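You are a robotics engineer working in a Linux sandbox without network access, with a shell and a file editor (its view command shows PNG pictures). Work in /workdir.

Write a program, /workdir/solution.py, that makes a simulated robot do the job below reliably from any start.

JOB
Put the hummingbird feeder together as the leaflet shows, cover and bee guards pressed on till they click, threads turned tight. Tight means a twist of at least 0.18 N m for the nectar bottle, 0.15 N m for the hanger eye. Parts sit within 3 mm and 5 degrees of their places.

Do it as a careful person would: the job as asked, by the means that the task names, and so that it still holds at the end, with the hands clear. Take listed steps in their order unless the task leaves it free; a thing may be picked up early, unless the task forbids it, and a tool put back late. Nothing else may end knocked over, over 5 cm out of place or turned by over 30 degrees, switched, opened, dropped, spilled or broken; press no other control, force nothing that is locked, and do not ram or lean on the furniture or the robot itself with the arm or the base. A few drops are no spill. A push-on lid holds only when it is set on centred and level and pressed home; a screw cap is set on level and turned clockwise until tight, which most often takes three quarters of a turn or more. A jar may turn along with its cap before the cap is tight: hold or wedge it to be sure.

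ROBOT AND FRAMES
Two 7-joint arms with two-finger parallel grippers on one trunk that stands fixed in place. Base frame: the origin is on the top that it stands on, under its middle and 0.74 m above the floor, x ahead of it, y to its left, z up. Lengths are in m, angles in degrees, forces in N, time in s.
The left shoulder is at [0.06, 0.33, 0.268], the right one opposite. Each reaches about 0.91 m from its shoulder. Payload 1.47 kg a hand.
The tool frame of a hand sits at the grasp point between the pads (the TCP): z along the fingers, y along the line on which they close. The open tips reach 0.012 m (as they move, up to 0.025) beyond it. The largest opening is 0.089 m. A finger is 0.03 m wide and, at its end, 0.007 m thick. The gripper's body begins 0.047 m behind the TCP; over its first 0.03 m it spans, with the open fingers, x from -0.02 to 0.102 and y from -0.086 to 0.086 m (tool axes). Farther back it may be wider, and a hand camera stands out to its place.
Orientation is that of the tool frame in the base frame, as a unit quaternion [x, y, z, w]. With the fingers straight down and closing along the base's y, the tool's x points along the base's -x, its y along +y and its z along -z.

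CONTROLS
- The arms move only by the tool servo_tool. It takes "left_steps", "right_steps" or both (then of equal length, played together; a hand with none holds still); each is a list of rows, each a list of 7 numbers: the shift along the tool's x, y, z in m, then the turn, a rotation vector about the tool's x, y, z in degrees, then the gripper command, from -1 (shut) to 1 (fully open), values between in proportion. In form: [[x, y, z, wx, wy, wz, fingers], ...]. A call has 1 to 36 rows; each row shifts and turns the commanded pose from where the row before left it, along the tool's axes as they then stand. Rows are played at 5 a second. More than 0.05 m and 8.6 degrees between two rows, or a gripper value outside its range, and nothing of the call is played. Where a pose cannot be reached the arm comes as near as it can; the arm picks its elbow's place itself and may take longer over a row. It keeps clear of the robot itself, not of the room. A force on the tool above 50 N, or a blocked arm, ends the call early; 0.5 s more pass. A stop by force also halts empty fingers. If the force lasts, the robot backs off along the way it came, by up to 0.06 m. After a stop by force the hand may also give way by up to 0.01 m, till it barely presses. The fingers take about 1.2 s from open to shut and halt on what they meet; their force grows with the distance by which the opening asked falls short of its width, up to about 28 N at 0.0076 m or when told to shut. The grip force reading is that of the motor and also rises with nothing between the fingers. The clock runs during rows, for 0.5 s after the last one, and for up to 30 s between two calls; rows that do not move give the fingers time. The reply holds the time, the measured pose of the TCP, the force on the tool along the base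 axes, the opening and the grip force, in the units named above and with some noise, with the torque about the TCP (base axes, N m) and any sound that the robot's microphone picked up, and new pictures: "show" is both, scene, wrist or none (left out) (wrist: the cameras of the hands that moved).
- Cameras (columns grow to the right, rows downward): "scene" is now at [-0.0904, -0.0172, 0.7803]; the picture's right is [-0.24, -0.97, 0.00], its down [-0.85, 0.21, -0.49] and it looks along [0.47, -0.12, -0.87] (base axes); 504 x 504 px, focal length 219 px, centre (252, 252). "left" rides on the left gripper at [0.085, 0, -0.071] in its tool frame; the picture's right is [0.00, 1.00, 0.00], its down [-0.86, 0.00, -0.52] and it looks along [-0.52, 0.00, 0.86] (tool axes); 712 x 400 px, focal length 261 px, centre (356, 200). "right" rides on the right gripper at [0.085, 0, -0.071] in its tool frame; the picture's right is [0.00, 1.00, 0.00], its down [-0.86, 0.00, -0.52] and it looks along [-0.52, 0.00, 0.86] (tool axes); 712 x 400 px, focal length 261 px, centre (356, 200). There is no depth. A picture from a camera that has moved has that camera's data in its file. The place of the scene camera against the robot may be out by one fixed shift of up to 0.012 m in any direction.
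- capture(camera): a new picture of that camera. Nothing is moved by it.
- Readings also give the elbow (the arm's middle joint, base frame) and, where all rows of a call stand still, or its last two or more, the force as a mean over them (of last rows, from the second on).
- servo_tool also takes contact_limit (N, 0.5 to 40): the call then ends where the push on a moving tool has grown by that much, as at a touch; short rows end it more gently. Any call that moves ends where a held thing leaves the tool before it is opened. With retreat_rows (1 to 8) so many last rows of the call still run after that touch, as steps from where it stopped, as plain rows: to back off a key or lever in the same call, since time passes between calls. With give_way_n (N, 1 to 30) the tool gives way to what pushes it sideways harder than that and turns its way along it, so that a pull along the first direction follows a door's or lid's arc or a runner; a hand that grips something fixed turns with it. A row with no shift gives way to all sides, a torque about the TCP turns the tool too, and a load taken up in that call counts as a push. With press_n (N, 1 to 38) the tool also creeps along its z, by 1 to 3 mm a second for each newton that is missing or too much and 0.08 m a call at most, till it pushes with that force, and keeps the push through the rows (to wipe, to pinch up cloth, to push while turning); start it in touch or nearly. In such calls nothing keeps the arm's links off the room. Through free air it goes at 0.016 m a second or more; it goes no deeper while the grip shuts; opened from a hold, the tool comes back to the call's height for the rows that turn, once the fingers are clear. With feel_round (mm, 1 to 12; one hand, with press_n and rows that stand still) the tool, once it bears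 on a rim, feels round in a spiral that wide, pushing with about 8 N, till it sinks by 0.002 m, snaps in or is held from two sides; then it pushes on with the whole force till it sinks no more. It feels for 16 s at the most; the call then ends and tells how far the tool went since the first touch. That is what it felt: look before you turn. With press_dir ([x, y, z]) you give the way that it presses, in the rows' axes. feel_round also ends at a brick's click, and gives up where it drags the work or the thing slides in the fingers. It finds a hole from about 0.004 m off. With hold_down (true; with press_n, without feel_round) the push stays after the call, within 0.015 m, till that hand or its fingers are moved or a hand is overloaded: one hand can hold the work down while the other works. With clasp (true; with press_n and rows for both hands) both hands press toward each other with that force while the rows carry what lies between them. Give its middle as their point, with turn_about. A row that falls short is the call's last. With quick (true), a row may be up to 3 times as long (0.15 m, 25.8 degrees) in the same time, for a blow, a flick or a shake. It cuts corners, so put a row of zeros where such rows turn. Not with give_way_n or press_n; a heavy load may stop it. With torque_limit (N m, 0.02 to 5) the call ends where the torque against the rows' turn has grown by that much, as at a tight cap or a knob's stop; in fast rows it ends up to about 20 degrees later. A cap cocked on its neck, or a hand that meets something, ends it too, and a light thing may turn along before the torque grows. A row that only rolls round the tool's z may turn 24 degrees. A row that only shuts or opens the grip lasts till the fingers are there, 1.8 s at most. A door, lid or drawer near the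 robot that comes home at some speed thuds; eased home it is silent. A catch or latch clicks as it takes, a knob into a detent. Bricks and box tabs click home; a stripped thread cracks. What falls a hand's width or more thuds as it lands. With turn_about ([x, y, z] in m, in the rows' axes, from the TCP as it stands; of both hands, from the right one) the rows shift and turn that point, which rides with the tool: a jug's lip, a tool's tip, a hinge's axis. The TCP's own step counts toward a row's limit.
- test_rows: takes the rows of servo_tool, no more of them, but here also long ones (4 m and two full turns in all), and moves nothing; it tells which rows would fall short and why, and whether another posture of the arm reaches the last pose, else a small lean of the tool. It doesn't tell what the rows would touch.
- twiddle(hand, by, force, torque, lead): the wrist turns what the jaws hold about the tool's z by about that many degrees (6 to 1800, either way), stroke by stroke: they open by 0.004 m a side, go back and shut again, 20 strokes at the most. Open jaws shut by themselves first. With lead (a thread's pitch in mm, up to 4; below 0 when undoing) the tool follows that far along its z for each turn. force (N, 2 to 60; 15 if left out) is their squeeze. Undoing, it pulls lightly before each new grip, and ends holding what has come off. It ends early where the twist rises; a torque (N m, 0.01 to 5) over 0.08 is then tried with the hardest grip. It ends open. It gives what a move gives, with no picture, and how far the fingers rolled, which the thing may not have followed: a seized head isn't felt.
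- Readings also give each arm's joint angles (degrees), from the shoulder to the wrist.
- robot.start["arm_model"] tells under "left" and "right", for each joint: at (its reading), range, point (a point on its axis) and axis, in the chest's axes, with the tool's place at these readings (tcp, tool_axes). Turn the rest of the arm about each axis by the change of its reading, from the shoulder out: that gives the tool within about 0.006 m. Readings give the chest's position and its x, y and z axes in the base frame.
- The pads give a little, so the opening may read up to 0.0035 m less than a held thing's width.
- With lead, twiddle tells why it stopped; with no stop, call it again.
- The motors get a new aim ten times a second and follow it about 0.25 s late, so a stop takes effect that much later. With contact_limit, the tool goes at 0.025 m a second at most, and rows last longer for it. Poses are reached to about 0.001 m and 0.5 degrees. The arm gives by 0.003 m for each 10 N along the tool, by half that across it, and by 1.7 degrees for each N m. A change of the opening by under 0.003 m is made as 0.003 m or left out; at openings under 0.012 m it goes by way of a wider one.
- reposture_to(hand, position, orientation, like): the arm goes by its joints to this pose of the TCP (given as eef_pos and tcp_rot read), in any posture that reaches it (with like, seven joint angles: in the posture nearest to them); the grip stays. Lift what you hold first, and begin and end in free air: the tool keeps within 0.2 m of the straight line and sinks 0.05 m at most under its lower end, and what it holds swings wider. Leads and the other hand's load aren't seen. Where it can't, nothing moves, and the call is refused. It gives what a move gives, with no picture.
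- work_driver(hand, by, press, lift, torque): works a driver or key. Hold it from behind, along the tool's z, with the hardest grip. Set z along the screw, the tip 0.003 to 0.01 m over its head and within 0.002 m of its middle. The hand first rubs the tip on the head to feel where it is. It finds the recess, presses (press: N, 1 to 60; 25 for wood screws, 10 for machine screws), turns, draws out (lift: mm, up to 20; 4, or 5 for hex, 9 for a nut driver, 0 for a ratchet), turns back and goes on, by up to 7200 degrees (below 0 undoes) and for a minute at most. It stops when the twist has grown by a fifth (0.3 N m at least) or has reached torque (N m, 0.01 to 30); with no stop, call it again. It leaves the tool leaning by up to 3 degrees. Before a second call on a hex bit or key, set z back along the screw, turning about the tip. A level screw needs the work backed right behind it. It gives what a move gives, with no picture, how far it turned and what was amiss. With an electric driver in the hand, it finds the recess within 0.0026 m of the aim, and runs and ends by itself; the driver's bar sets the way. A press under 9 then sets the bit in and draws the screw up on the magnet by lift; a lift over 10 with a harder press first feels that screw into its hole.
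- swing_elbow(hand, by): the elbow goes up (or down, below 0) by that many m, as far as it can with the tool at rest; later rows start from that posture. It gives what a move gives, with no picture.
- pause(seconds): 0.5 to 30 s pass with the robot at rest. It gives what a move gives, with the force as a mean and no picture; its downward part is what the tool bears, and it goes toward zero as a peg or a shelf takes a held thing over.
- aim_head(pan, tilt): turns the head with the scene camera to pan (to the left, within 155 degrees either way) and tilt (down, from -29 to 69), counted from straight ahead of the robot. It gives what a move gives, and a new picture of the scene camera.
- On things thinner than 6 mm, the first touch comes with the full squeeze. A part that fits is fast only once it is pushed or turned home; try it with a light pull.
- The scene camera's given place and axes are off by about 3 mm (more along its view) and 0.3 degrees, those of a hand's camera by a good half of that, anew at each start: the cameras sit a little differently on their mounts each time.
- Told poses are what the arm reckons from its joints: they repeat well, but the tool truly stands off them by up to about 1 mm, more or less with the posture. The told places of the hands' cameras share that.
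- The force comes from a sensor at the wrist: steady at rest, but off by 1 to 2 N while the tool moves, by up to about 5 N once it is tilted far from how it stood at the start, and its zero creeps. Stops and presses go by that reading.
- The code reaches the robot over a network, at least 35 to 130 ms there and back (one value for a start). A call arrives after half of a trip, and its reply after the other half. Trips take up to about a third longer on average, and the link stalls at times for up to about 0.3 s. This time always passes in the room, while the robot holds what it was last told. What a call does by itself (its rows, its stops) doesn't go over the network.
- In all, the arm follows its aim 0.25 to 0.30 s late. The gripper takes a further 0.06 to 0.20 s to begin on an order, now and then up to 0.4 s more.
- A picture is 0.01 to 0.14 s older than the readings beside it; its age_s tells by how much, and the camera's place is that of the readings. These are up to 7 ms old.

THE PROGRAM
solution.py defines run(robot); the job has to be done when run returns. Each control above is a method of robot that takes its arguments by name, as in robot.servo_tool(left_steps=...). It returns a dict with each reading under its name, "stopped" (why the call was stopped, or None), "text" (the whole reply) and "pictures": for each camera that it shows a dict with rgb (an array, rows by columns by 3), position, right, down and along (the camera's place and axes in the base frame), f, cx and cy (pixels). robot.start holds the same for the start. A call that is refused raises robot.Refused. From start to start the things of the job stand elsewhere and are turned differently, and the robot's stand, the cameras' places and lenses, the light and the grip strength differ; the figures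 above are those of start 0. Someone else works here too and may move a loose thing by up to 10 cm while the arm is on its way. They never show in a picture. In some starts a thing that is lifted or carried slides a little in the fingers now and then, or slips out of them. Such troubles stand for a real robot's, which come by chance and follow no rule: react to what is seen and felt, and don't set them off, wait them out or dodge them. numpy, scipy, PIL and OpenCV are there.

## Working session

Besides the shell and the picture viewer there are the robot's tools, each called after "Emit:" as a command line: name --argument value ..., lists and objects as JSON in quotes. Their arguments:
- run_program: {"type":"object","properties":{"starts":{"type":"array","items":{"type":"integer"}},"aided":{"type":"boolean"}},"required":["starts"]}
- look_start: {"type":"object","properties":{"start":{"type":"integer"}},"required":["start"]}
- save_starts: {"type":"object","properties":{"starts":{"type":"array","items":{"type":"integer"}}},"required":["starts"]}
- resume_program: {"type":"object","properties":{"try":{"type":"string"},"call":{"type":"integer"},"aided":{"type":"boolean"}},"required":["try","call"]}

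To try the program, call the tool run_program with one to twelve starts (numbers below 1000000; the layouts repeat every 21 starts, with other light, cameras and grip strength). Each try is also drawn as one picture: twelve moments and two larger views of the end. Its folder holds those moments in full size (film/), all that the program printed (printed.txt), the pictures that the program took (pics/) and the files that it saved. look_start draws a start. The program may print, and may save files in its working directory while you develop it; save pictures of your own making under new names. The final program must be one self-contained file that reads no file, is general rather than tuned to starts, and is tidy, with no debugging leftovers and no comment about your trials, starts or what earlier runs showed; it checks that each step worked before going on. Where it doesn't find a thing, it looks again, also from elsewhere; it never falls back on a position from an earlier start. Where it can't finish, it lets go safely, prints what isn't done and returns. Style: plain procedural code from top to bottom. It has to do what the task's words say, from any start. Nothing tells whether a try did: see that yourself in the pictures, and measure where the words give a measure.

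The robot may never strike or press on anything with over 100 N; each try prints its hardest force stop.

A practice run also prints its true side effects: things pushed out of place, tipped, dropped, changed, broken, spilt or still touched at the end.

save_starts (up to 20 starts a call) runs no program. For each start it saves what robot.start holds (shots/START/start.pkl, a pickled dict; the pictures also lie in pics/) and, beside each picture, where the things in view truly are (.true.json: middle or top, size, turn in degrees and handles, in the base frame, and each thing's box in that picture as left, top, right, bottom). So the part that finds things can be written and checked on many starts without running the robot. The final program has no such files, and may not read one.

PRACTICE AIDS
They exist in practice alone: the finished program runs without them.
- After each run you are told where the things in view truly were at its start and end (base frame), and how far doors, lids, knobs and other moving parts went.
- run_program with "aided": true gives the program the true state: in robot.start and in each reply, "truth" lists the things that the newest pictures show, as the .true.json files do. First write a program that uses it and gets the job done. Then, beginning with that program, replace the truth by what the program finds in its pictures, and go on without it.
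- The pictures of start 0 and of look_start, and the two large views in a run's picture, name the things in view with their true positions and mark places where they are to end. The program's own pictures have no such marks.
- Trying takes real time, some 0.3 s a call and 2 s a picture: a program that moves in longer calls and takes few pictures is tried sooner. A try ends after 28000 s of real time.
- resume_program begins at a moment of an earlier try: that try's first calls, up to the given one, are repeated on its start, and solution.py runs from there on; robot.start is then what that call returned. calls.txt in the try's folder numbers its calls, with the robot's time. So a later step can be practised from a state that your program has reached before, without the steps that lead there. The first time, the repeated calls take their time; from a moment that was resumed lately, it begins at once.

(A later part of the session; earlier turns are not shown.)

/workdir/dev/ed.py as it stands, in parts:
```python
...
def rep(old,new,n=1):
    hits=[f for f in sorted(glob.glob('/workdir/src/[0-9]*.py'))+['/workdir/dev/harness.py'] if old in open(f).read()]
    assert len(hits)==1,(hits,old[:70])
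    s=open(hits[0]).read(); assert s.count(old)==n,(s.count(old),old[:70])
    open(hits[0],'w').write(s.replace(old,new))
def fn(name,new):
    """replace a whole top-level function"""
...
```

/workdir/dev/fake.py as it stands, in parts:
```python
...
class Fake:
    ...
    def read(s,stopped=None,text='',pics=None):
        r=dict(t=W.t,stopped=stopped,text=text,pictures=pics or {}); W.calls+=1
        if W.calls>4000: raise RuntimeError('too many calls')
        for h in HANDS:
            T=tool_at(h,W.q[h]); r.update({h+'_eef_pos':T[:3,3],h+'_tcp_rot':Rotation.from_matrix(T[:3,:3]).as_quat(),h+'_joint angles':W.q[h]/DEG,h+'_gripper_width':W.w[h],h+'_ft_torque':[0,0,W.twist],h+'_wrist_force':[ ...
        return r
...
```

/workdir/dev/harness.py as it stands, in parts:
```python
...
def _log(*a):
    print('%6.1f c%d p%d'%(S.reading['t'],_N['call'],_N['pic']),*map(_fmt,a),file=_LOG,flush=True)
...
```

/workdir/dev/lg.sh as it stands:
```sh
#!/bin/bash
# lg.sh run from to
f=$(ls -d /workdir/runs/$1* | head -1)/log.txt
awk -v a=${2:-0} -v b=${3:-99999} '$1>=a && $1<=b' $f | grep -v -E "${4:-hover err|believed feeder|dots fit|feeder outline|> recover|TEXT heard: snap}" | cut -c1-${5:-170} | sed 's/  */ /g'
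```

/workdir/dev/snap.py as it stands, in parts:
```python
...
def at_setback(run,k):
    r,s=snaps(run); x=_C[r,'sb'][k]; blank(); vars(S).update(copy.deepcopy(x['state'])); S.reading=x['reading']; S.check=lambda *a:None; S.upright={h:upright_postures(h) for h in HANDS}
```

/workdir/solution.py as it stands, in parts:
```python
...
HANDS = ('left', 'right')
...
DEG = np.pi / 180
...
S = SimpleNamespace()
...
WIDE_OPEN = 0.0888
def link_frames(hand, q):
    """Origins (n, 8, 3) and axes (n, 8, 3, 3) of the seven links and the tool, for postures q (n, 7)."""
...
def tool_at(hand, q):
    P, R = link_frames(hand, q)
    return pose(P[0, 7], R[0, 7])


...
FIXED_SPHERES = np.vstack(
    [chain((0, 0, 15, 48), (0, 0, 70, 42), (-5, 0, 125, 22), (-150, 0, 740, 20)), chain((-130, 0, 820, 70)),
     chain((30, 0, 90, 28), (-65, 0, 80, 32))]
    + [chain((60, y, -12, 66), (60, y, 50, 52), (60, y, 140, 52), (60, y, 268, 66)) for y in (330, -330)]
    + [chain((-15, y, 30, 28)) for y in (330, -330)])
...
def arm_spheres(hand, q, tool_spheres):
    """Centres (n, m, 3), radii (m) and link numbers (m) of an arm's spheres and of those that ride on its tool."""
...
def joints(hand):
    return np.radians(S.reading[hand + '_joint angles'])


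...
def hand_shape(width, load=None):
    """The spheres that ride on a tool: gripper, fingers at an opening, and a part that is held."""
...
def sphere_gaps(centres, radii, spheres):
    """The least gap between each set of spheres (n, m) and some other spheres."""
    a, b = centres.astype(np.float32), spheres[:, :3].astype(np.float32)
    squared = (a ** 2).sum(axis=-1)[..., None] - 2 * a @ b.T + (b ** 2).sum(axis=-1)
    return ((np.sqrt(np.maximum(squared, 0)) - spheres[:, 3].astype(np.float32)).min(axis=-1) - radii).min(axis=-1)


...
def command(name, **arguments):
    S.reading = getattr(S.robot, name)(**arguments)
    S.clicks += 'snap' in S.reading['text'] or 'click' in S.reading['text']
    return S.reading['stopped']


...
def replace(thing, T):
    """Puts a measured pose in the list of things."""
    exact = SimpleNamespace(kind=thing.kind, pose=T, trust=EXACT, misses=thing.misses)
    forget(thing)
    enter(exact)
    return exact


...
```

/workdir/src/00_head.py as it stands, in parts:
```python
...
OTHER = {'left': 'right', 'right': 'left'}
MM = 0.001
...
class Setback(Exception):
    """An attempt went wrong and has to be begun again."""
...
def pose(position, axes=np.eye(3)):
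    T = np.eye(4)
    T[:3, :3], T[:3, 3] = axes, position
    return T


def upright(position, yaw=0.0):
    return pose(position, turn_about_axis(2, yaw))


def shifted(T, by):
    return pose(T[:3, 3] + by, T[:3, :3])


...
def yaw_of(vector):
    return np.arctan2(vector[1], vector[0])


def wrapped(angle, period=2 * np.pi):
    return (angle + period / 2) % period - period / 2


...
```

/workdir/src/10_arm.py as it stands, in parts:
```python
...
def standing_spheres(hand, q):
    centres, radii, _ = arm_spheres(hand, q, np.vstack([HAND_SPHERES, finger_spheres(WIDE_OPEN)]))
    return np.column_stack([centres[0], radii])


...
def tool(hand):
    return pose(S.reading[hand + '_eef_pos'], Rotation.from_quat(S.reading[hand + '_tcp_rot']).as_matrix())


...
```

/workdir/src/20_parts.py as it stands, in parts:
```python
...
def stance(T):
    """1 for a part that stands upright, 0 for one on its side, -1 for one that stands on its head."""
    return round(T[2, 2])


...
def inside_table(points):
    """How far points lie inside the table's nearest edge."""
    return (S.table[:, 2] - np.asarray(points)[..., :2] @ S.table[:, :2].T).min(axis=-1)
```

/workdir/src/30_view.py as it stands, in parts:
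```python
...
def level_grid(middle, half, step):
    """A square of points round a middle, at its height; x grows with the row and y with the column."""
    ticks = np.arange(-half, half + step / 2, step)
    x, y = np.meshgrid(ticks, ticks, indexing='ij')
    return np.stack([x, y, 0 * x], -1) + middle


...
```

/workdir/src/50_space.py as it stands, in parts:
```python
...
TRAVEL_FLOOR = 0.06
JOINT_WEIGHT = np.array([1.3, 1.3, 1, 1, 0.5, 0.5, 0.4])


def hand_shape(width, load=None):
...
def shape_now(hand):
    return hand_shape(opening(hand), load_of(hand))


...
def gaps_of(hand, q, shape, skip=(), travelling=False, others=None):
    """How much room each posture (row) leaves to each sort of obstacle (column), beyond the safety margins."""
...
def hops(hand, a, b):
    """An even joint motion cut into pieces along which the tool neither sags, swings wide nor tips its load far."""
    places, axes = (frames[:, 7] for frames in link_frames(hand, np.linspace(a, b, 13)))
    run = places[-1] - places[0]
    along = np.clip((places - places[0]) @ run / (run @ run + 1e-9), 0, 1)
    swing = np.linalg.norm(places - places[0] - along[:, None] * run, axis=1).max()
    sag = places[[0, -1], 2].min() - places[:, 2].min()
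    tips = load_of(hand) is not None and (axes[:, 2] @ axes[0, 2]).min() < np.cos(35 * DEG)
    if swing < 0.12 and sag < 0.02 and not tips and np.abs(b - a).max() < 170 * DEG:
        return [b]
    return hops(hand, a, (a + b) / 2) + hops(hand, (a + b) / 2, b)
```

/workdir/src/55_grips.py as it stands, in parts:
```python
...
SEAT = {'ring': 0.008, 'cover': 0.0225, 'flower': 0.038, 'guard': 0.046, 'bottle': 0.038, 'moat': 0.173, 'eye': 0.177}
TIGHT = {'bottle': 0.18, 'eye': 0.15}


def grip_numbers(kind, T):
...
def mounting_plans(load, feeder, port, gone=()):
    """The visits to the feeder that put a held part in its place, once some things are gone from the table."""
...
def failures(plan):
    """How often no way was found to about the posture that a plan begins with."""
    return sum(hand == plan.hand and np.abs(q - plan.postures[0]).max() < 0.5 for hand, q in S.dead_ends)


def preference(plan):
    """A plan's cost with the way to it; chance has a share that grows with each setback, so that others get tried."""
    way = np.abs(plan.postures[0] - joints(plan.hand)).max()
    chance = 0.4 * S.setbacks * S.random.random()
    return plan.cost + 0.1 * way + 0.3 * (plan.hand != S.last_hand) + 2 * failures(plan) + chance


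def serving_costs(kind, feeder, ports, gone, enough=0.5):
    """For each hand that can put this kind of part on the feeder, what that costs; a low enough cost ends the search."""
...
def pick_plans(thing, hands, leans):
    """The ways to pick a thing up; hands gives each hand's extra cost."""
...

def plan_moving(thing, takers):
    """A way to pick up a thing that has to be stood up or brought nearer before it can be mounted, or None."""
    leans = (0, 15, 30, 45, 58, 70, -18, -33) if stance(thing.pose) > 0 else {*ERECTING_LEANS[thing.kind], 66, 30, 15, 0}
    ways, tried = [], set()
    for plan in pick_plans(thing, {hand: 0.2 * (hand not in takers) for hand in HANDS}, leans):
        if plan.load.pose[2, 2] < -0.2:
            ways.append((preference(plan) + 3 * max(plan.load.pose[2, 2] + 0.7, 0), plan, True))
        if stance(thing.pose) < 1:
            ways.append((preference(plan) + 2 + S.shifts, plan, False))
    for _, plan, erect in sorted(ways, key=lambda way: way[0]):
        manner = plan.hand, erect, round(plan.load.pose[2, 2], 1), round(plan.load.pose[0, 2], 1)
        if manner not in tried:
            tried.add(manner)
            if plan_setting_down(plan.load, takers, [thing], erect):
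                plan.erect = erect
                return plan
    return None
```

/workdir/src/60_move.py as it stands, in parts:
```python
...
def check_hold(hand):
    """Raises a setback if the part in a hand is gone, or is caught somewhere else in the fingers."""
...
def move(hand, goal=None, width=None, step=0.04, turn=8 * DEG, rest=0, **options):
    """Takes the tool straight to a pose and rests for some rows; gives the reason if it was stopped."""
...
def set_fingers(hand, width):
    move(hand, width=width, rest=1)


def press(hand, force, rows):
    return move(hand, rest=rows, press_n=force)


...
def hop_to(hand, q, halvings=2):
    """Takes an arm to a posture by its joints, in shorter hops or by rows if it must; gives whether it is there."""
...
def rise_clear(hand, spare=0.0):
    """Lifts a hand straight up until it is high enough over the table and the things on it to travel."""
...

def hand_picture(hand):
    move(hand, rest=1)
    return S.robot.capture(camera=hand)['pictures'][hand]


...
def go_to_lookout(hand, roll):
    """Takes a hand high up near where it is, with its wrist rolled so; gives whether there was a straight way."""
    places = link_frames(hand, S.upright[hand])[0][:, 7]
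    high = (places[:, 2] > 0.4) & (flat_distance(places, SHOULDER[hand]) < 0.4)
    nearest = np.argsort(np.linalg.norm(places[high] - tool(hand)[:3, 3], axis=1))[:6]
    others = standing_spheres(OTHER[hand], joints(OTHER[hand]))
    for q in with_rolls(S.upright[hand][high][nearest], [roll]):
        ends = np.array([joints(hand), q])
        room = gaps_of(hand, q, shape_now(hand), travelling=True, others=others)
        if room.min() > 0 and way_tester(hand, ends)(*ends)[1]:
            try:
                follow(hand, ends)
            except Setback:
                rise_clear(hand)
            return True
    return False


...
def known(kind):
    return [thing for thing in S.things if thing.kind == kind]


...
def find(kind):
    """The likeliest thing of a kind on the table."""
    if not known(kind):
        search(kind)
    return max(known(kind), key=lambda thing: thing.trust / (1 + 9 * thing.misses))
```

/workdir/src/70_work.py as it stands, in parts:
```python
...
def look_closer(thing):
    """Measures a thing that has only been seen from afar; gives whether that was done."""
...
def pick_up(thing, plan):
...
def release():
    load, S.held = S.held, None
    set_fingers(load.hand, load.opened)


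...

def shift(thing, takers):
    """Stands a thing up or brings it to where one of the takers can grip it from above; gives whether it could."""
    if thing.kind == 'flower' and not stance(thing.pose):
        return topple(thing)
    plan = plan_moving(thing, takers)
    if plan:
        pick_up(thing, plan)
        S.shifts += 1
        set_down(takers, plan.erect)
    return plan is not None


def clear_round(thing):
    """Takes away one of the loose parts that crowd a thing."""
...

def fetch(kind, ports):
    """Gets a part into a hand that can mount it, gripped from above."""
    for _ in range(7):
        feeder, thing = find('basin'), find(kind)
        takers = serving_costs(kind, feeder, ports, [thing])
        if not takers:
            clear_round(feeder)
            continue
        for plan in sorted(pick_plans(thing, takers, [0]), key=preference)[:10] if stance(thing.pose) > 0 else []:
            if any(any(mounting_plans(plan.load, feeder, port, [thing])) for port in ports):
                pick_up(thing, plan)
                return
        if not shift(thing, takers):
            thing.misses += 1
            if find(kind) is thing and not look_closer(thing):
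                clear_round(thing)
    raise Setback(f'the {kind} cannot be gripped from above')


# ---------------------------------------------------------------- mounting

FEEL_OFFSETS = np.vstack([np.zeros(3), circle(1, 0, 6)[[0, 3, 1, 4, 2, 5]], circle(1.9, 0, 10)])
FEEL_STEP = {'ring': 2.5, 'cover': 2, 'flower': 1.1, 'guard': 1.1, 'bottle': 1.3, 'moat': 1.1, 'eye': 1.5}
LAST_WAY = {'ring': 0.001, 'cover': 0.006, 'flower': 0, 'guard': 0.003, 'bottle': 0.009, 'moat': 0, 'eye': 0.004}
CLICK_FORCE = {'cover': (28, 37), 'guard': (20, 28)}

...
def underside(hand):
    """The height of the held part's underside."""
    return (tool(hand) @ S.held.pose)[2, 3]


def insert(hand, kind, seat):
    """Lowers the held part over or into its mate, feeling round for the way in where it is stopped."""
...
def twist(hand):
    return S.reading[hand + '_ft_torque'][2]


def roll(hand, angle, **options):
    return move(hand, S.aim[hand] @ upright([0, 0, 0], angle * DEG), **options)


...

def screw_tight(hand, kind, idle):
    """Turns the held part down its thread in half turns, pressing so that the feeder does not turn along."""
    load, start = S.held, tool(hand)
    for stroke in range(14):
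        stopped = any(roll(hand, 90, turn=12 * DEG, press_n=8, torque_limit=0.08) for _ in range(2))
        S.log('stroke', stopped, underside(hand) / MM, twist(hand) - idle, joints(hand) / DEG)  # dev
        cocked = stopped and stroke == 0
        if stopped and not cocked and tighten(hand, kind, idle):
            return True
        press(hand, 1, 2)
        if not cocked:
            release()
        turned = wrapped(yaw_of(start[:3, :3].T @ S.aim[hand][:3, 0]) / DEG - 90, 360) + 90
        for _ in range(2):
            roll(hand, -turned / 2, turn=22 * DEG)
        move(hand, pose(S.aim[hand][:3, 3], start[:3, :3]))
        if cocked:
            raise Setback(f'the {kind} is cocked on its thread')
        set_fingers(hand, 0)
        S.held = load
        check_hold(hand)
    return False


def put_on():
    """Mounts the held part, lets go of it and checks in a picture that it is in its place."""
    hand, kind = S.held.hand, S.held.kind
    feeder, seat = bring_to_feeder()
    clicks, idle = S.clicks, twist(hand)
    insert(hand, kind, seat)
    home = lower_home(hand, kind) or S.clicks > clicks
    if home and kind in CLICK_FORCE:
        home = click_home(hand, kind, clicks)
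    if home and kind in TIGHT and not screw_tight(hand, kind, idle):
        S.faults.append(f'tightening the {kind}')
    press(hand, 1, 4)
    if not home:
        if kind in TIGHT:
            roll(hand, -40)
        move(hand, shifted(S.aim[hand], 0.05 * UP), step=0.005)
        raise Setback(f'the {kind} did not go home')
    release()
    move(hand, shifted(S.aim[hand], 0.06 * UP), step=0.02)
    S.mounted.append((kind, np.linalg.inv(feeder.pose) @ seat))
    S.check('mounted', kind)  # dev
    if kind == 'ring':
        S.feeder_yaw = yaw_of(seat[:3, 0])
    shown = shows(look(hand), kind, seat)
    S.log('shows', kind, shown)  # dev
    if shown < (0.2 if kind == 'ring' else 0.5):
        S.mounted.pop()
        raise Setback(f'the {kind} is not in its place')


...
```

```bash
cd /workdir
cat > tmp/v5.py <<'E'
import pickle,numpy as np,glob
for f in sorted(glob.glob('/workdir/runs/027*/calls.pkl'))+['/workdir/runs/023_start110/calls.pkl']:
    C=pickle.load(open(f,'rb')); out=[]
    for i,(n,k,o) in enumerate(C):
        h='left' if 'left_steps' in k else 'right'
        if k.get('press_n',0)>=25 and o[h+'_eef_pos'][2]>0.2:
            p=C[i-1][2]; F=np.array(o[h+'_wrist_force']); d=(np.array(o[h+'_eef_pos'])-p[h+'_eef_pos'])*1000
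            out.append(('(from %.0f) '%p[h+'_wrist_force'][2] if not out else '')+'%.0f/%.0f d%.1f%s'%(F[2],np.hypot(*F[:2]),np.hypot(*d[:2]),' POP' if 'pop' in o['text'] else ''))
    print(f.split('/')[-2][-3:],' | '.join(out))
E
python tmp/v5.py; python - <<'E'
import pickle,glob
for s in (120,121,124,127,130,131):
    sn=[x for x in pickle.load(open('/workdir/runs/027_start%d/snap.pkl'%s,'rb')) if x['n']>0]
    print(s,[[(t['centre'][2],t.get('tilt')) for t in x['truth'] if t['name']=='feeder cover'] for x in sn[-4:]], [ {k:v for k,v in t.items() if k not in('centre','size','box','name','yaw')} for t in sn[-1]['truth'] if t['name']=='feeder cover'])
E
```

```text
120 (from 1) 24/5 d3.1 POP | 24/4 d0.2 | 25/3 d0.1
121 (from 2) 26/5 d2.0 | 25/3 d0.9
122 (from 2) 25/7 d2.3 | 26/7 d0.7 | 25/3 d0.4
123 (from 1) 24/6 d2.4 POP | 24/6 d0.3 | 25/6 d0.6 | 25/5 d0.6
124 (from -0) 20/4 d3.1 POP | 23/4 d0.4 | 24/6 d0.1 | 24/6 d0.2 | 23/4 d0.4 | 25/4 d0.9 | 26/5 d0.1 | 36/8 d0.9 | 36/7 d0.1 | 36/7 d0.1 | 36/7 d0.4
125 (from 1) 24/5 d2.6 POP | 24/5 d0.2 | 25/5 d1.0
126 (from 1) 25/7 d2.4 | 25/6 d0.1 | 25/6 d0.1 | 26/5 d0.1
127 (from 1) 24/7 d2.2 POP | 26/7 d0.9 | 25/4 d0.5 | 24/3 d0.1
128 (from -0) 26/8 d2.6 POP | 26/6 d0.5 | 24/5 d0.4
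129 
130 (from 1) 1/1 d2.0 POP | 27/8 d3.6 | 24/6 d0.5
131 (from 1) 24/8 d1.9 | 25/5 d1.1
110 (from 0) 21/6 d3.4 | 23/6 d0.1 | 26/7 d0.2 | 25/4 d1.2 | 25/5 d0.0 | 25/5 d0.1 | 25/5 d0.0 | 35/11 d0.7 POP | 36/7 d0.4 | 37/8 d0.1 | 37/8 d0.1
120 [[(0.041, 0)], [(0.041, 0)], [(0.041, 0)], [(0.042, 0)]] [{'tilt': 0, 'foot_top_z': [0.024, 0.06]}]
121 [[(0.041, 0)], [(0.041, 0)], [(0.041, 0)], [(0.041, 0)]] [{'tilt': 0, 'foot_top_z': [0.023, 0.059]}]
124 [[(0.041, 0)], [(0.041, 0)], [(0.041, 0)], [(0.04, 0)]] [{'tilt': 0, 'foot_top_z': [0.022, 0.058]}]
127 [[(0.041, 0)], [(0.041, 0)], [(0.041, 0)], [(0.04, 0)]] [{'tilt': 0, 'foot_top_z': [0.022, 0.058]}]
130 [[(0.041, 0)], [(0.041, 0)], [(0.041, 0)], [(0.04, 0)]] [{'tilt': 0, 'foot_top_z': [0.022, 0.058]}]
131 [[(0.041, 0)], [(0.041, 0)], [(0.041, 0)], [(0.041, 0)]] [{'tilt': 0, 'foot_top_z': [0.023, 0.059]}]
```

```bash
cd /workdir; dev/lg.sh 027_start124 900 1200 'believed feeder|dots fit|feeder outline|> recover|follow|> mount|> shift' 120 | tail -42 | cut -c1-120
```

```text
 976.8 c564 p77 true-believed load (tool axes) [-0.3,-0.35,0.2] tilt 0
 976.8 c564 p77 slide moat 0.5 0.297 0.297
 976.8 c564 p77 stud share 0.923
 981.0 c567 p77 hover err [0.2,0.28]
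 988.9 c570 p77 home at 173.3
 993.6 c575 p78 shows moat 0.911
 993.6 c575 p78 > pick_up eye [0.08,0.15] right lean 57 cost 0.953 [47.6,23.3,2.8,121.5,56.7,71.5,-144.]
 999.5 c579 p79 examine eye (([81.1,150.] 0.99 0.79) ([81.1,150.] 0.99 0.79))
1005.2 c582 p79 gripped eye w 22.0 tcp [110.1,138.2,30.6] F 27.7
1007.6 c584 p79 > set_down (left) True
1028.7 c596 p80 > pick_up eye [0.35,-0.03] left lean 0 cost 0.0985 [42.6,0.6,8.3,132.6,-0.1,46.8,3.]
1035.0 c601 p80 NEW eye [350.,-26.,27.] tilt 0
1035.0 c601 p81 examine eye (([350.7,-26.8] 0.873 0.853) ([350.7,-26.8] 0.899 0.861))
1041.9 c604 p81 gripped eye w 4.8 tcp [350.5,-27.3,56.7] F 26.7
1044.2 c606 p81 > put_on eye left
1048.7 c610 p82 true-believed load (tool axes) [-0.96,-0.26,-0.8] tilt 0
1048.7 c610 p82 slide eye -0.5 0.454 0.454
1048.7 c610 p82 stud share 0.714
1052.7 c613 p82 hover err [0.22,0.04]
1059.0 c616 p82 home at 180.6
1063.8 c618 p82 stroke False 180.0 0.03 [71.9,5.5,1.6,109.,0.,65.3,-107.]
1077.0 c626 p82 stroke False 178.0 0.03 [62.,5.9,11.8,108.9,-1.5,65.1,-106.8]
1090.1 c634 p82 stroke False 175.2 0.03 [54.4,6.5,19.9,109.,-2.7,64.7,-105.8]
1098.5 c641 p82 WIDTH servo_tool 4.8 22.0
1103.1 c642 p82 stroke False 171.6 0.02 [48.5,6.9,26.2,109.4,-3.4,64.7,-105.1]
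1116.1 c650 p82 stroke False 170.1 0.02 [44.,7.2,30.9,109.7,-4.1,64.,-104.3]
1129.8 c658 p82 stroke False 166.6 0.03 [40.5,7.5,34.6,110.2,-4.7,63.8,-104.2]
1138.9 c665 p82 stroke True 165.2 -0.02 [48.9,7.2,25.7,110.1,-3.2,63.6,58.]
1138.9 c666 p82 TEXT heard: pop
1140.3 c666 p82 tighten 25 0.01 163.0
1141.8 c667 p82 tighten 25 -0.02 158.8
1143.2 c668 p82 tighten 25 0.09 158.5
1144.6 c669 p82 tighten 25 0.12 158.4
1146.0 c670 p82 tighten 25 0.15 158.3
1147.5 c671 p82 tighten 25 0.12 157.9
1148.9 c672 p82 tighten 25 0.09 157.8
1150.3 c673 p82 tighten 36 0.06 157.7
1151.8 c674 p82 tighten 36 0.15 157.4
1153.2 c675 p82 tighten 36 0.14 157.2
1154.6 c676 p82 tighten 36 0.23 157.2
1160.0 c681 p83 shows eye 0.822
1162.2 c683 p83 END cpu 204.1
```

```bash
cd /workdir; cat > tmp/v7.py <<'E'
import pickle,numpy as np
rows=pickle.load(open('/workdir/tmp/rep.pkl','rb'))
R=[x for x in rows if x[0][:3] in('023','027','025','026')]
keys={(x[0],x[1]) for x in R}
A=np.array([x[3:6]+x[7:12] for x in R],float); fol=np.array([(x[0],x[1]-1) in keys for x in R])
ex=A[:,1]-(0.8+A[:,0]/52)
print(fol.sum(),np.percentile(ex[fol],[5,50,90,99]).round(2))
for x,e,f in zip(R,ex,fol):
    if f and e>1.1: print(x[0],x[1],x[2],np.round(x[3:6],1),round(e,1),np.round(x[7:12]).astype(int))
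for lo,hi in ((0,30),(30,50),(50,70),(70,100),(100,999)):
    m=(A[:,4]>=lo)&(A[:,4]<hi); print('head',lo,hi,m.sum(),(m&fol).sum(),np.round(np.sort(A[m,2])[-5:]))
E
python tmp/v7.py | head -40; grep -c STRAYED runs/027*/log.txt | tr '\n' ' '; grep -c REFUSED runs/027*/log.txt | cut -d: -f2| tr '\n' ' '
```

```text
977 [-0.07  0.06  0.77  1.49]
023_start115 64 right [43.3 31.9  1.7] 30.3 [ 32 246  59  65 327]
023_start115 72 right [35.9 31.6  1.5] 30.1 [ 14 303 118 113 135]
023_start115 385 left [23.1  5.9  3.1] 4.7 [ 13 193 277 211 214]
023_start115 641 right [21.2  2.5  1.4] 1.3 [ 21 285  38  30 318]
023_start115 698 left [39.2  3.2  2.1] 1.6 [237 260 519 445 303]
026_start5 340 right [45.8  3.4  1.9] 1.7 [ 24 149 342 275 197]
027_start121 196 right [83.8  6.8  1. ] 4.4 [196 312 455 442 147]
027_start121 219 left [42.3  4.2  0.6] 2.6 [ 41 232 362 344 120]
027_start122 350 left [19.2  4.5  0.9] 3.3 [ 26 341 321 174  52]
027_start122 447 left [31.8  3.8  0.5] 2.4 [141 543 309 277 165]
027_start124 80 left [69.2  3.6  1.9] 1.5 [ 42 277 263 250  29]
027_start124 242 right [28.7  2.8  3.8] 1.4 [ 29  41 392 302 216]
027_start130 253 right [44.1  3.2  1.6] 1.6 [ 23 187 351 298 122]
head 0 30 16 15 [4. 5. 5. 5. 7.]
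head 30 50 25 16 [6. 6. 8. 9. 9.]
head 50 70 41 29 [ 7.  7.  7.  8. 45.]
head 70 100 43 24 [6. 7. 7. 7. 8.]
head 100 999 2449 893 [25. 26. 30. 30. 64.]
runs/027_start120/log.txt:0 runs/027_start121/log.txt:0 runs/027_start122/log.txt:0 runs/027_start123/log.txt:0 runs/027_start124/log.txt:0 runs/027_start125/log.txt:0 runs/027_start126/log.txt:0 runs/027_start127/log.txt:0 runs/027_start128/log.txt:0 runs/027_start129/log.txt:0 runs/027_start130/log.txt:0 runs/027_start131/log.txt:0 0 2 3 0 0 0 6 0 2 46 0 0 
```

```bash
cd /workdir; cat > tmp/rep.py <<'E'

def run(robot):
    vars(S).update(robot=robot, reading=robot.start, clicks=0, held=None, fingers=dict.fromkeys(HANDS, 1.0))
    def rp(q, name):
        q = np.radians(q); T = tool_at('left', q); t = S.reading['t']
        try:
            st = command('reposture_to', hand='left', position=T[:3, 3].tolist(), like=(q / DEG).tolist(), orientation=Rotation.from_matrix(T[:3, :3]).as_quat().tolist())
            print(name, 'dt %.1f' % (S.reading['t'] - t), np.round((joints('left') - q) / DEG).astype(int), (st or '')[:50])
        except robot.Refused as e:
            print(name, 'REFUSED', str(e)[:300])
    a = np.array([120, -44, 3, 112, 2, 112, 86.]); b = np.array([126.58, -29.66, 11.76, 115.44, 67.07, 42.12, 62.7])
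    command('aim_head', pan=0., tilt=60)
    rp([60, -44, 3, 112, 2, 112, 86], 'pre'); rp(a, 'a'); rp(b, 'b'); rp(a, 'a')
    for k in (0.25, 0.5, 0.75, 1): rp(a + k * (b - a), k)
    rp(a, 'a')
    for k in (0.5, 1): rp(a + k * (b - a), k)
E
cat src/build.sh; cat src/*.py tmp/rep.py | grep -v '  # dev$' > solution.py
```

```text
#!/bin/bash
cd /workdir
if [ "$1" = dev ]; then cat src/[0-9]*.py dev/harness.py $2 > solution.py; else cat src/[0-9]*.py | grep -v '  # dev$' > solution.py; fi
python -m py_compile solution.py && wc -l solution.py
```

Emit:
run_program --starts '[3]'

```text
start 3: the program ran to its end; ended at 26 s after 12 calls; force stops 0; side effects: none; picture: runs/028_start3/film.png
truly, at the start (base frame, m): feeder basin middle [0.213, -0.46, 0.017], turned -147.0 degrees; perch ring middle [0.291, -0.127, 0.006], turned -160.0 degrees; feeder flower middle [-0.017, -0.201, 0.004], turned -123.0 degrees; feeder flower middle [0.055, -0.206, 0.004], turned 166.0 degrees; feeder flower middle [0.174, -0.238, 0.004], turned -11.0 degrees; feeder flower middle [0.129, -0.052, 0.004], turned -179.0 degrees; feeder flower middle [0.306, -0.346, 0.004], turned -160.0 degrees; ant moat middle [0.092, 0.057, 0.007], turned 51.0 degrees; feeder cover middle [0.474, -0.274, 0.018], turned -165.0 degrees; bee guard middle [0.604, -0.327, 0.007], turned -18.0 degrees; bee guard middle [0.621, -0.384, 0.007], turned -19.0 degrees; bee guard middle [0.513, -0.481, 0.007], turned 41.0 degrees; bee guard middle [0.346, -0.51, 0.007], turned -71.0 degrees; bee guard middle [0.407, -0.504, 0.007], turned -138.0 degrees; nectar bottle middle [0.697, -0.621, 0.026], turned -161.0 degrees; hanger eye middle [0.492, -0.742, 0.011], turned -78.0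 degrees
truly, at the end (base frame, m): feeder basin middle [0.213, -0.46, 0.017], turned -147.0 degrees; perch ring middle [0.291, -0.127, 0.006], turned -160.0 degrees; feeder flower middle [-0.017, -0.201, 0.004], turned -123.0 degrees; feeder flower middle [0.055, -0.206, 0.004], turned 166.0 degrees; feeder flower middle [0.174, -0.238, 0.004], turned -11.0 degrees; feeder flower middle [0.129, -0.052, 0.004], turned -179.0 degrees; feeder flower middle [0.306, -0.346, 0.004], turned -160.0 degrees; ant moat middle [0.092, 0.057, 0.007], turned 51.0 degrees; feeder cover middle [0.474, -0.274, 0.018], turned -165.0 degrees; bee guard middle [0.604, -0.327, 0.007], turned -18.0 degrees; bee guard middle [0.621, -0.384, 0.007], turned -19.0 degrees; bee guard middle [0.513, -0.481, 0.007], turned 41.0 degrees; bee guard middle [0.346, -0.51, 0.007], turned -71.0 degrees; bee guard middle [0.407, -0.504, 0.007], turned -138.0 degrees; nectar bottle middle [0.697, -0.621, 0.026], turned -161.0 degrees; hanger eye middle [0.492, -0.742, 0.011], turned -78.0 degrees
pre dt 5.2 [ 2  0 -1  0 -1  0  1] 
a dt 1.8 [-6  0  3  0  2  0 -3] 
b dt 3.8 [ -68   66  116  -35   79  -87 -113] 
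a dt 3.9 [-6  0  2  0  2  0 -4] 
0.25 dt 1.0 [-5  0  3 -1  2  2 -3] 
0.5 dt 1.1 [-5  0  3 -1  2  2 -2] 
0.75 dt 1.2 [-4  0  2 -1  2  2 -1] 
1 dt 1.1 [-4  0  2  0  2  2 -1] 
a dt 2.1 [-6  0  2  0  2  0 -4] 
0.5 dt 1.5 [-5  0  3 -1  2  2 -2] 
1 dt 1.5 [-4  0  2  0  2  2 -1]
```

```bash
cd /workdir; python - <<'E'
s=open('tmp/rep.py').read()
i=s.index("    rp([60, -44")
s=s[:i]+'''    rp([60, -44, 3, 112, 2, 112, 86], 'pre')
    for d in (-90, -30, -15, -8, -4, 0, 5):
        e = np.eye(7)[0] * d
        rp(a + e, 'a'); rp(b + e, 'b %d' % d)
        P = link_frames('left', np.linspace(a + e, b + e, 21) * DEG)[0][:, 7]
        c, r, l = arm_spheres('left', np.linspace(a + e, b + e, 21) * DEG, hand_shape(WIDE_OPEN))
        print('   gaps', [int(1000 * sphere_gaps(c[:, l > 0], r[l > 0], FIXED_SPHERES[m]).min()) for m in ((FIXED_SPHERES[:, 1] == 0) & (FIXED_SPHERES[:, 2] < 0.8), FIXED_SPHERES[:, 2] > 0.8)])
'''
open('tmp/rep.py','w').write(s)
E
cat src/*.py tmp/rep.py | grep -v '  # dev$' > solution.py
```

```text
(no output)
```

Emit:
run_program --starts '[3]' --aided true

```text
start 3: the program ran to its end; ended at 46 s after 16 calls; force stops 0; side effects: none; picture: runs/029_start3/film.png
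truly, at the start (base frame, m): feeder basin middle [0.213, -0.46, 0.017], turned -147.0 degrees; perch ring middle [0.291, -0.127, 0.006], turned -160.0 degrees; feeder flower middle [-0.017, -0.201, 0.004], turned -123.0 degrees; feeder flower middle [0.055, -0.206, 0.004], turned 166.0 degrees; feeder flower middle [0.174, -0.238, 0.004], turned -11.0 degrees; feeder flower middle [0.129, -0.052, 0.004], turned -179.0 degrees; feeder flower middle [0.306, -0.346, 0.004], turned -160.0 degrees; ant moat middle [0.092, 0.057, 0.007], turned 51.0 degrees; feeder cover middle [0.474, -0.274, 0.018], turned -165.0 degrees; bee guard middle [0.604, -0.327, 0.007], turned -18.0 degrees; bee guard middle [0.621, -0.384, 0.007], turned -19.0 degrees; bee guard middle [0.513, -0.481, 0.007], turned 41.0 degrees; bee guard middle [0.346, -0.51, 0.007], turned -71.0 degrees; bee guard middle [0.407, -0.504, 0.007], turned -138.0 degrees; nectar bottle middle [0.697, -0.621, 0.026], turned -161.0 degrees; hanger eye middle [0.492, -0.742, 0.011], turned -78.0 degrees
truly, at the end (base frame, m): feeder basin middle [0.213, -0.46, 0.017], turned -147.0 degrees; perch ring middle [0.291, -0.127, 0.006], turned -160.0 degrees; feeder flower middle [-0.017, -0.201, 0.004], turned -123.0 degrees; feeder flower middle [0.055, -0.206, 0.004], turned 166.0 degrees; feeder flower middle [0.174, -0.238, 0.004], turned -11.0 degrees; feeder flower middle [0.129, -0.052, 0.004], turned -179.0 degrees; feeder flower middle [0.306, -0.346, 0.004], turned -160.0 degrees; ant moat middle [0.092, 0.057, 0.007], turned 51.0 degrees; feeder cover middle [0.474, -0.274, 0.018], turned -165.0 degrees; bee guard middle [0.604, -0.327, 0.007], turned -18.0 degrees; bee guard middle [0.621, -0.384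, 0.007], turned -19.0 degrees; bee guard middle [0.513, -0.481, 0.007], turned 41.0 degrees; bee guard middle [0.346, -0.51, 0.007], turned -71.0 degrees; bee guard middle [0.407, -0.504, 0.007], turned -138.0 degrees; nectar bottle middle [0.697, -0.621, 0.026], turned -161.0 degrees; hanger eye middle [0.492, -0.742, 0.011], turned -78.0 degrees
pre dt 5.2 [ 2  0 -1  0 -1  0  1] 
a dt 1.4 [-1  0  0  0  0  0  0] 
b -90 dt 3.8 [ -68   65  116  -35   80  -87 -113] 
   gaps [198, 257]
a dt 4.8 [-3  0  1  0  1  0 -2] 
b -30 REFUSED it found no way there; nothing moved
   gaps [-52, 57]
a dt 1.0 [-5  0  2  0  2  0 -3] 
b -15 REFUSED it found no way there; nothing moved
   gaps [-17, 41]
a dt 1.0 [-6  0  3  0  2  0 -3] 
b -8 dt 4.0 [-56  75 123 -32  56 -95 -98] 
   gaps [14, 46]
a dt 4.0 [-6  0  2  0  2  0 -4] 
b -4 dt 3.9 [ -76   59  112  -37   99  -84 -127] 
   gaps [31, 52]
a dt 3.9 [-6  0  2  0  2  0 -4] 
b 0 dt 3.9 [ -67   65  116  -36   79  -88 -113] 
   gaps [46, 61]
a dt 4.0 [ 1  0 -1  0  0  0  0] 
b 5 dt 3.8 [ -68   65  116  -35   80  -87 -113] 
   gaps [64, 75]
```

```bash
cd /workdir; python - <<'E'
s=open('tmp/rep.py').read()
i=s.index("    rp([60, -44")
s=s[:i].replace("            print(name, 'dt","            if name: print(name, 'dt")+'''    a[0] -= 90; b[0] -= 90
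    def ch(q, j, v):
        q = q.copy(); q[j] = v; return q
    for name, A, B in [('a q2 -30', ch(a, 1, -30), b), ('a q2 -15', ch(a, 1, -15), b), ('a q6 90', ch(a, 5, 90), b), ('a q5 30', ch(a, 4, 30), b),
                       ('b q7 86', a, ch(b, 6, 86)), ('b q5 40', a, ch(b, 4, 40)), ('b q6 60', a, ch(b, 5, 60)), ('b q6 20', a, ch(b, 5, 20)), ('b q2 -10', a, ch(b, 1, -10)),
                       ('b q5 90', a, ch(b, 4, 90)), ('0.9', a, a + 0.9 * (b - a)), ('0.75', a, a + 0.75 * (b - a)), ('back', b, a), ('from .1', a + 0.1 * (b - a), b), ('from .25', a + 0.25 * (b - a), b)]:
        for _ in range(2): rp((joints('left') / DEG + A) / 2, '')
        rp(A, ''); e = np.abs(joints('left') / DEG - A).max()
        rp(B, name + ' (%d)' % e)
'''
open('tmp/rep.py','w').write(s)
E
cat src/*.py tmp/rep.py | grep -v '  # dev$' > solution.py
```

```text
(no output)
```

Emit:
run_program --starts '[3]' --aided true

```text
start 3: the program ran to its end; ended at 104 s after 61 calls; force stops 0; side effects: none; picture: runs/030_start3/film.png
truly, at the start (base frame, m): feeder basin middle [0.213, -0.46, 0.017], turned -147.0 degrees; perch ring middle [0.291, -0.127, 0.006], turned -160.0 degrees; feeder flower middle [-0.017, -0.201, 0.004], turned -123.0 degrees; feeder flower middle [0.055, -0.206, 0.004], turned 166.0 degrees; feeder flower middle [0.174, -0.238, 0.004], turned -11.0 degrees; feeder flower middle [0.129, -0.052, 0.004], turned -179.0 degrees; feeder flower middle [0.306, -0.346, 0.004], turned -160.0 degrees; ant moat middle [0.092, 0.057, 0.007], turned 51.0 degrees; feeder cover middle [0.474, -0.274, 0.018], turned -165.0 degrees; bee guard middle [0.604, -0.327, 0.007], turned -18.0 degrees; bee guard middle [0.621, -0.384,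 0.007], turned -19.0 degrees; bee guard middle [0.513, -0.481, 0.007], turned 41.0 degrees; bee guard middle [0.346, -0.51, 0.007], turned -71.0 degrees; bee guard middle [0.407, -0.504, 0.007], turned -138.0 degrees; nectar bottle middle [0.697, -0.621, 0.026], turned -161.0 degrees; hanger eye middle [0.492, -0.742, 0.011], turned -78.0 degrees
truly, at the end (base frame, m): feeder basin middle [0.213, -0.46, 0.017], turned -147.0 degrees; perch ring middle [0.291, -0.127, 0.006], turned -160.0 degrees; feeder flower middle [-0.017, -0.201, 0.004], turned -123.0 degrees; feeder flower middle [0.055, -0.206, 0.004], turned 166.0 degrees; feeder flower middle [0.174, -0.238, 0.004], turned -11.0 degrees; feeder flower middle [0.129, -0.052, 0.004], turned -179.0 degrees; feeder flower middle [0.306, -0.346, 0.004], turned -160.0 degrees; ant moat middle [0.092, 0.057, 0.007], turned 51.0 degrees; feeder cover middle [0.474, -0.274, 0.018], turned -165.0 degrees; bee guard middle [0.604, -0.327, 0.007], turned -18.0 degrees; bee guard middle [0.621, -0.384, 0.007], turned -19.0 degrees; bee guard middle [0.513, -0.481, 0.007], turned 41.0 degrees; bee guard middle [0.346, -0.51, 0.007], turned -71.0 degrees; bee guard middle [0.407, -0.504, 0.007], turned -138.0 degrees; nectar bottle middle [0.697, -0.621, 0.026], turned -161.0 degrees; hanger eye middle [0.492, -0.742, 0.011], turned -78.0 degrees
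a q2 -30 (2) dt 2.1 [ 1  0  0  0 -1  0  0] 
a q2 -15 (2) dt 2.2 [0 0 0 0 0 0 1] 
a q6 90 (2) dt 3.6 [ -67   65  116  -35   79  -87 -113] 
a q5 30 (0) dt 3.8 [ -67   65  116  -36   80  -87 -114] 
b q7 86 (0) dt 3.8 [ -66   66  117  -35   77  -88 -112] 
b q5 40 (0) dt 2.1 [ 2  0 -1  0 -1 -1  1] 
b q6 60 (0) dt 2.0 [1 0 0 0 0 0 0] 
b q6 20 (0) dt 3.7 [ 99  -7 -52 -25  48 -60 -83] 
b q2 -10 (0) dt 2.1 [0 0 0 0 0 0 0] 
b q5 90 (0) dt 3.6 [112 -15 -57 -26  47 -74 -90] 
0.9 (0) dt 2.0 [0 0 0 0 0 0 0] 
0.75 (0) dt 1.8 [-1  0  0  0  0  1  0] 
back (0) dt 2.2 [-1  0  0  0  0  0 -1] 
from .1 (3) dt 2.1 [-26  -4  14  -1  12  13  -4] 
from .25 (1) dt 1.8 [0 0 0 0 0 0 0]
```

```bash
cd /workdir
python - <<'E'
import sys; sys.path.insert(0,'dev'); from ed import *
rep("np.abs(b - a).max() < 170 * DEG:","(np.abs(b - a) < LONGEST_HOP).all():")
rep("JOINT_WEIGHT = np.array([1.3, 1.3, 1, 1, 0.5, 0.5, 0.4])\n","JOINT_WEIGHT = np.array([1.3, 1.3, 1, 1, 0.5, 0.5, 0.4])\nLONGEST_HOP = np.radians([70, 35, 35, 35, 35, 35, 110])\n")
rep("'cover': (28, 37)","'cover': (28, 29, 37)")
rep("TIGHT = {'bottle': 0.18, 'eye': 0.15}\n","TIGHT = {'bottle': 0.18, 'eye': 0.15}\nPITCH = {'bottle': 4 * MM, 'eye': 1 * MM}\n")
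fn('twist','''def wrench(hand):
    return np.r_[S.reading[hand + '_wrist_force'], S.reading[hand + '_ft_torque']]
''')
fn('tighten','''def bear_down(hand, force, idle, turn=0):
    """Presses down, turning by some degrees, and yields to the side: a push askew would lever the cover off."""
    aside = 0.25 * MM * (wrench(hand) - idle)[:3] * [1, 1, 0]
    move(hand, shifted(S.aim[hand], aside) @ upright([0, 0, 0], turn * DEG), rest=3, press_n=force)
    S.log('bear', force, wrench(hand) - idle, underside(hand) / MM)  # dev
    return (wrench(hand) - idle)[5]


def tighten(hand, kind, idle):
    """Turns on by small steps under a firm push; gives whether the twist has come well above the one asked for."""
    reached = 0
    for force in (4, 8, 12, 15):
        bear_down(hand, force, idle)
    for force in (17,) * 7 + (20, 22, 24, 24, 24):
        reached = max(reached, bear_down(hand, force, idle, 3))
        if reached > 1.5 * TIGHT[kind]:
            break
    return reached > 1.15 * TIGHT[kind]
''')
fn('screw_tight','''def screw_tight(hand, kind, idle):
    """Turns the held part down its thread in half turns, pressing so that the feeder does not turn along."""
    load, start, travel_left = S.held, tool(hand), underside(hand) - SEAT[kind]
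    for stroke in range(14):
        stopped = any(roll(hand, 90, turn=12 * DEG, press_n=7, torque_limit=0.08) for _ in range(2))
        S.log('stroke', stopped, underside(hand) / MM, wrench(hand) - idle)  # dev
        cocked = stopped and stroke == 0
        if stopped and not cocked and tighten(hand, kind, idle):
            return True
        press(hand, 1, 2)
        place = np.r_[tool(hand)[:2, 3], start[2, 3] - min((stroke + 1) * PITCH[kind] / 2, travel_left)]
        if not cocked:
            release()
        turned = wrapped(yaw_of(start[:3, :3].T @ S.aim[hand][:3, 0]) / DEG - 90, 360) + 90
        for _ in range(2):
            roll(hand, -turned / 2, turn=22 * DEG)
        if cocked:
            raise Setback(f'the {kind} is cocked on its thread')
        S.aim[hand] = tool(hand)
        move(hand, pose(place, start[:3, :3]))
        set_fingers(hand, 0)
        S.held = load
        check_hold(hand)
    return False
''')
rep("clicks, idle = S.clicks, twist(hand)","clicks, idle = S.clicks, wrench(hand)")
E
grep -n "twist(" src/*.py; cat dev/ed.py | head -20; grep -n "pop" runs/027_start130/calls.txt | head -2; sed -n 538,543p runs/027_start130/calls.txt | cut -c1-120; grep -n "mount eye\|put_on eye\|mount bottle\|put_on bottle" runs/027_start1{24,30,20}/log.txt | cut -c1-90
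```

```text
import glob
def rep(old,new,n=1):
    hits=[f for f in sorted(glob.glob('/workdir/src/[0-9]*.py'))+['/workdir/dev/harness.py'] if old in open(f).read()]
    assert len(hits)==1,(hits,old[:70])
    s=open(hits[0]).read(); assert s.count(old)==n,(s.count(old),old[:70])
    open(hits[0],'w').write(s.replace(old,new))
def fn(name,new):
    """replace a whole top-level function"""
    import re
    for f in sorted(glob.glob('/workdir/src/[0-9]*.py')):
        s=open(f).read(); m=re.search(r'^def %s\(.*?(?=^\n\n\S|\Z)'%name,s,re.S|re.M)
        if m:
            tail=s[m.end():]
            body=new.strip('\n')+'\n' if new.strip() else ''
            if not body: tail=tail[2:]
            elif not tail: body+='\n\n'
            open(f,'w').write(s[:m.start()]+body+tail); return
    assert 0,name
538 830.3 s servo_tool
539 831.5 s servo_tool
540 833.1 s servo_tool
541 834.5 s servo_tool
542 835.9 s servo_tool
543 837.3 s servo_tool
runs/027_start124/log.txt:293: 826.5 c473 p70 > mount bottle ========= 
runs/027_start124/log.txt:307: 878.5 c503 p73 > put_on bottle left
runs/027_start124/log.txt:343: 993.6 c575 p78 > mount eye ========= 
runs/027_start124/log.txt:358:1044.2 c606 p81 > put_on eye left
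runs/027_start130/log.txt:209: 520.0 c345 p52 > mount bottle ========= 
runs/027_start130/log.txt:223: 584.5 c382 p55 > put_on bottle right
runs/027_start130/log.txt:254: 690.2 c449 p60 > mount eye ========= 
runs/027_start130/log.txt:267: 739.5 c480 p63 > put_on eye right
runs/027_start120/log.txt:209: 505.5 c343 p52 > mount bottle ========= 
runs/027_start120/log.txt:224: 566.3 c380 p55 > put_on bottle right
runs/027_start120/log.txt:255: 668.0 c447 p60 > mount eye ========= 
runs/027_start120/log.txt:269: 717.5 c478 p63 > put_on eye right
```

```bash
cd /workdir; python - <<'E'
import sys; sys.path.insert(0,'dev'); from ed import *
fn('preference','''def burden(plan):
    return plan.cost + 2 * failures(plan)


def preference(plan):
    """A plan's cost with the way to it; chance has a share that grows with each setback, so that others get tried."""
    way = np.abs(plan.postures[0] - joints(plan.hand)).max()
    return burden(plan) + 0.1 * way + 0.3 * (plan.hand != S.last_hand) + 0.4 * S.setbacks * S.random.random()
''')
rep("def plan_moving(thing, takers):","def plan_moving(thing, takers, limit):")
rep("""        if manner not in tried:""","""        if manner not in tried and burden(plan) < limit:""")
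rep("def shift(thing, takers):","def shift(thing, takers, limit=np.inf):")
rep("plan = plan_moving(thing, takers)","plan = plan_moving(thing, takers, limit)")
fn('fetch','''def fetch(kind, ports):
    """Gets a part into a hand that can mount it, gripped from above; one in a tight place is first brought out."""
    def mountable(plan):
        return any(any(mounting_plans(plan.load, feeder, port, [thing])) for port in ports)

    for _ in range(7):
        feeder, thing = find('basin'), find(kind)
        takers = serving_costs(kind, feeder, ports, [thing])
        if not takers:
            clear_round(feeder)
            continue
        plans = sorted(pick_plans(thing, takers, [0]), key=preference) if stance(thing.pose) > 0 else []
        direct = next(filter(mountable, plans[:10]), None)
        effort = burden(direct) - takers[direct.hand] if direct else np.inf
        if effort > 2 and shift(thing, takers, effort - 0.6):
            continue
        if direct:
            pick_up(thing, direct)
            return
        thing.misses += 1
        if find(kind) is thing and not look_closer(thing):
            clear_round(thing)
    raise Setback(f'the {kind} cannot be gripped from above')
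''')
rep('''def hand_picture(hand):''','''def ease_off(hand):
    """Takes an arm that has come close to the robot's body a little way off it."""
    q = joints(hand) + np.vstack([np.zeros(7), S.random.normal(0, 0.07, (400, 7))])
    room = gaps_of(hand, q, shape_now(hand), travelling=True, others=standing_spheres(OTHER[hand], joints(OTHER[hand])))
    if room[0, 4:7].min() < 0:
        hop_to(hand, q[room.min(axis=1).argmax()])


def hand_picture(hand):''')
rep("""        rise_clear(hand)
    if S.held is not None:
        set_down""","""        rise_clear(hand)
        ease_off(hand)
    if S.held is not None:
        set_down""")
E
src/build.sh dev; cat > tmp/v2.py <<'E'
exec(open('/workdir/dev/snap.py').read())
at_setback('027_start129',0); S.log=print
feeder=find('basin')
for thing in known('flower'):
    takers=serving_costs('flower',feeder,[0,1,2],[thing])
    P=sorted(pick_plans(thing,takers,[0]),key=burden)
    print(thing.pose[:2,3].round(3),takers,[(p.hand,round(p.cost,1)) for p in P[:2]])
    p=plan_moving(thing,takers,9)
    print('   moving',p and (p.hand,p.lean,p.cost,np.round(p.postures[0]/DEG),np.round(gaps_of(p.hand,p.postures,hand_shape(0.039),[thing]).min(0)*1000)))
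E
python tmp/v2.py
```

```text
2317 solution.py
[ 0.13 -0.05] {'right': np.float64(0.033467319359825984)} [('right', np.float64(0.4)), ('right', np.float64(0.6))]
   moving ('right', 0, np.float64(0.3904154404283532), array([ 81., -21.,  -1., 163.,  -0.,  38.,  99.]), array([287., 143.,  23.,  55., 164.,  38.,  85.]))
[-0.019 -0.201] {'right': np.float64(0.033467319359825984)} [('right', np.float64(2.7)), ('right', np.float64(3.3))]
   moving ('right', -33, np.float64(1.2975625264225163), array([142., -19.,  -1., 161., -12.,  70., -14.]), array([288., 350.,  19.,  37.,  75.,  83.,  51.]))
[ 0.056 -0.206] {'right': np.float64(0.033467319359825984)} [('right', np.float64(4.1))]
   moving ('left', -18, np.float64(1.368095911917011), array([ 84.,  16.,   4., 125.,  24.,  27., 120.]), array([ 59., 181.,  26.,  26., 372.,  22., 240.]))
```

```bash
cd /workdir; cat > dev/res.py <<'E'

# dev: go on from a moment of an earlier try, with that try's state (resume at the call of a picture)
import glob as _g
_survey=survey
def _state(robot):
    for f in sorted(_g.glob('/workdir/runs/*/calls.pkl'))[::-1]:
        if os.path.basename(os.path.dirname(f)) not in open('/workdir/tmp/res.txt').read().split(): continue
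        C=pickle.load(open(f,'rb'))
        if any(abs(c[2]['t']-robot.start['t'])<0.35 and np.allclose(c[2]['right_eef_pos'],robot.start['right_eef_pos'],atol=0.003) and np.allclose(c[2]['left_eef_pos'],robot.start['left_eef_pos'],atol=0.003) for c in C):
            sn=[x for x in pickle.load(open(f.replace('calls','snap'),'rb')) if x['n']>0 and x['reading']['t']<robot.start['t']+0.35]
            return sn[-1]['state']
def survey():
    st=_state(S.robot); st.pop('aim'); vars(S).update(st)
    S.cells=level_grid(np.zeros(3),1.2,0.025).reshape(-1,3); S.cells=S.cells[inside_table(S.cells)>0.01]
    _log('RESUMED',len(S.mounted)); _SKIP[0]=len(S.mounted)
_SKIP=[0]; _mount=mount
def mount(kind):
    if _SKIP[0]: _SKIP[0]-=1; return
    _mount(kind)
E
echo 027_start130 027_start124 027_start129 027_start120 > tmp/res.txt; src/build.sh dev dev/res.py; grep -n "mount flower" runs/027_start129/log.txt | head -4 | cut -c1-60
```

```text
2336 solution.py
46: 160.2 c98 p23 > mount flower ========= 
60: 196.0 c121 p26 > mount flower ========= 
77: 240.9 c152 p29 > mount flower ========= 
87: 257.1 c168 p31 > mount flower ========= 
```

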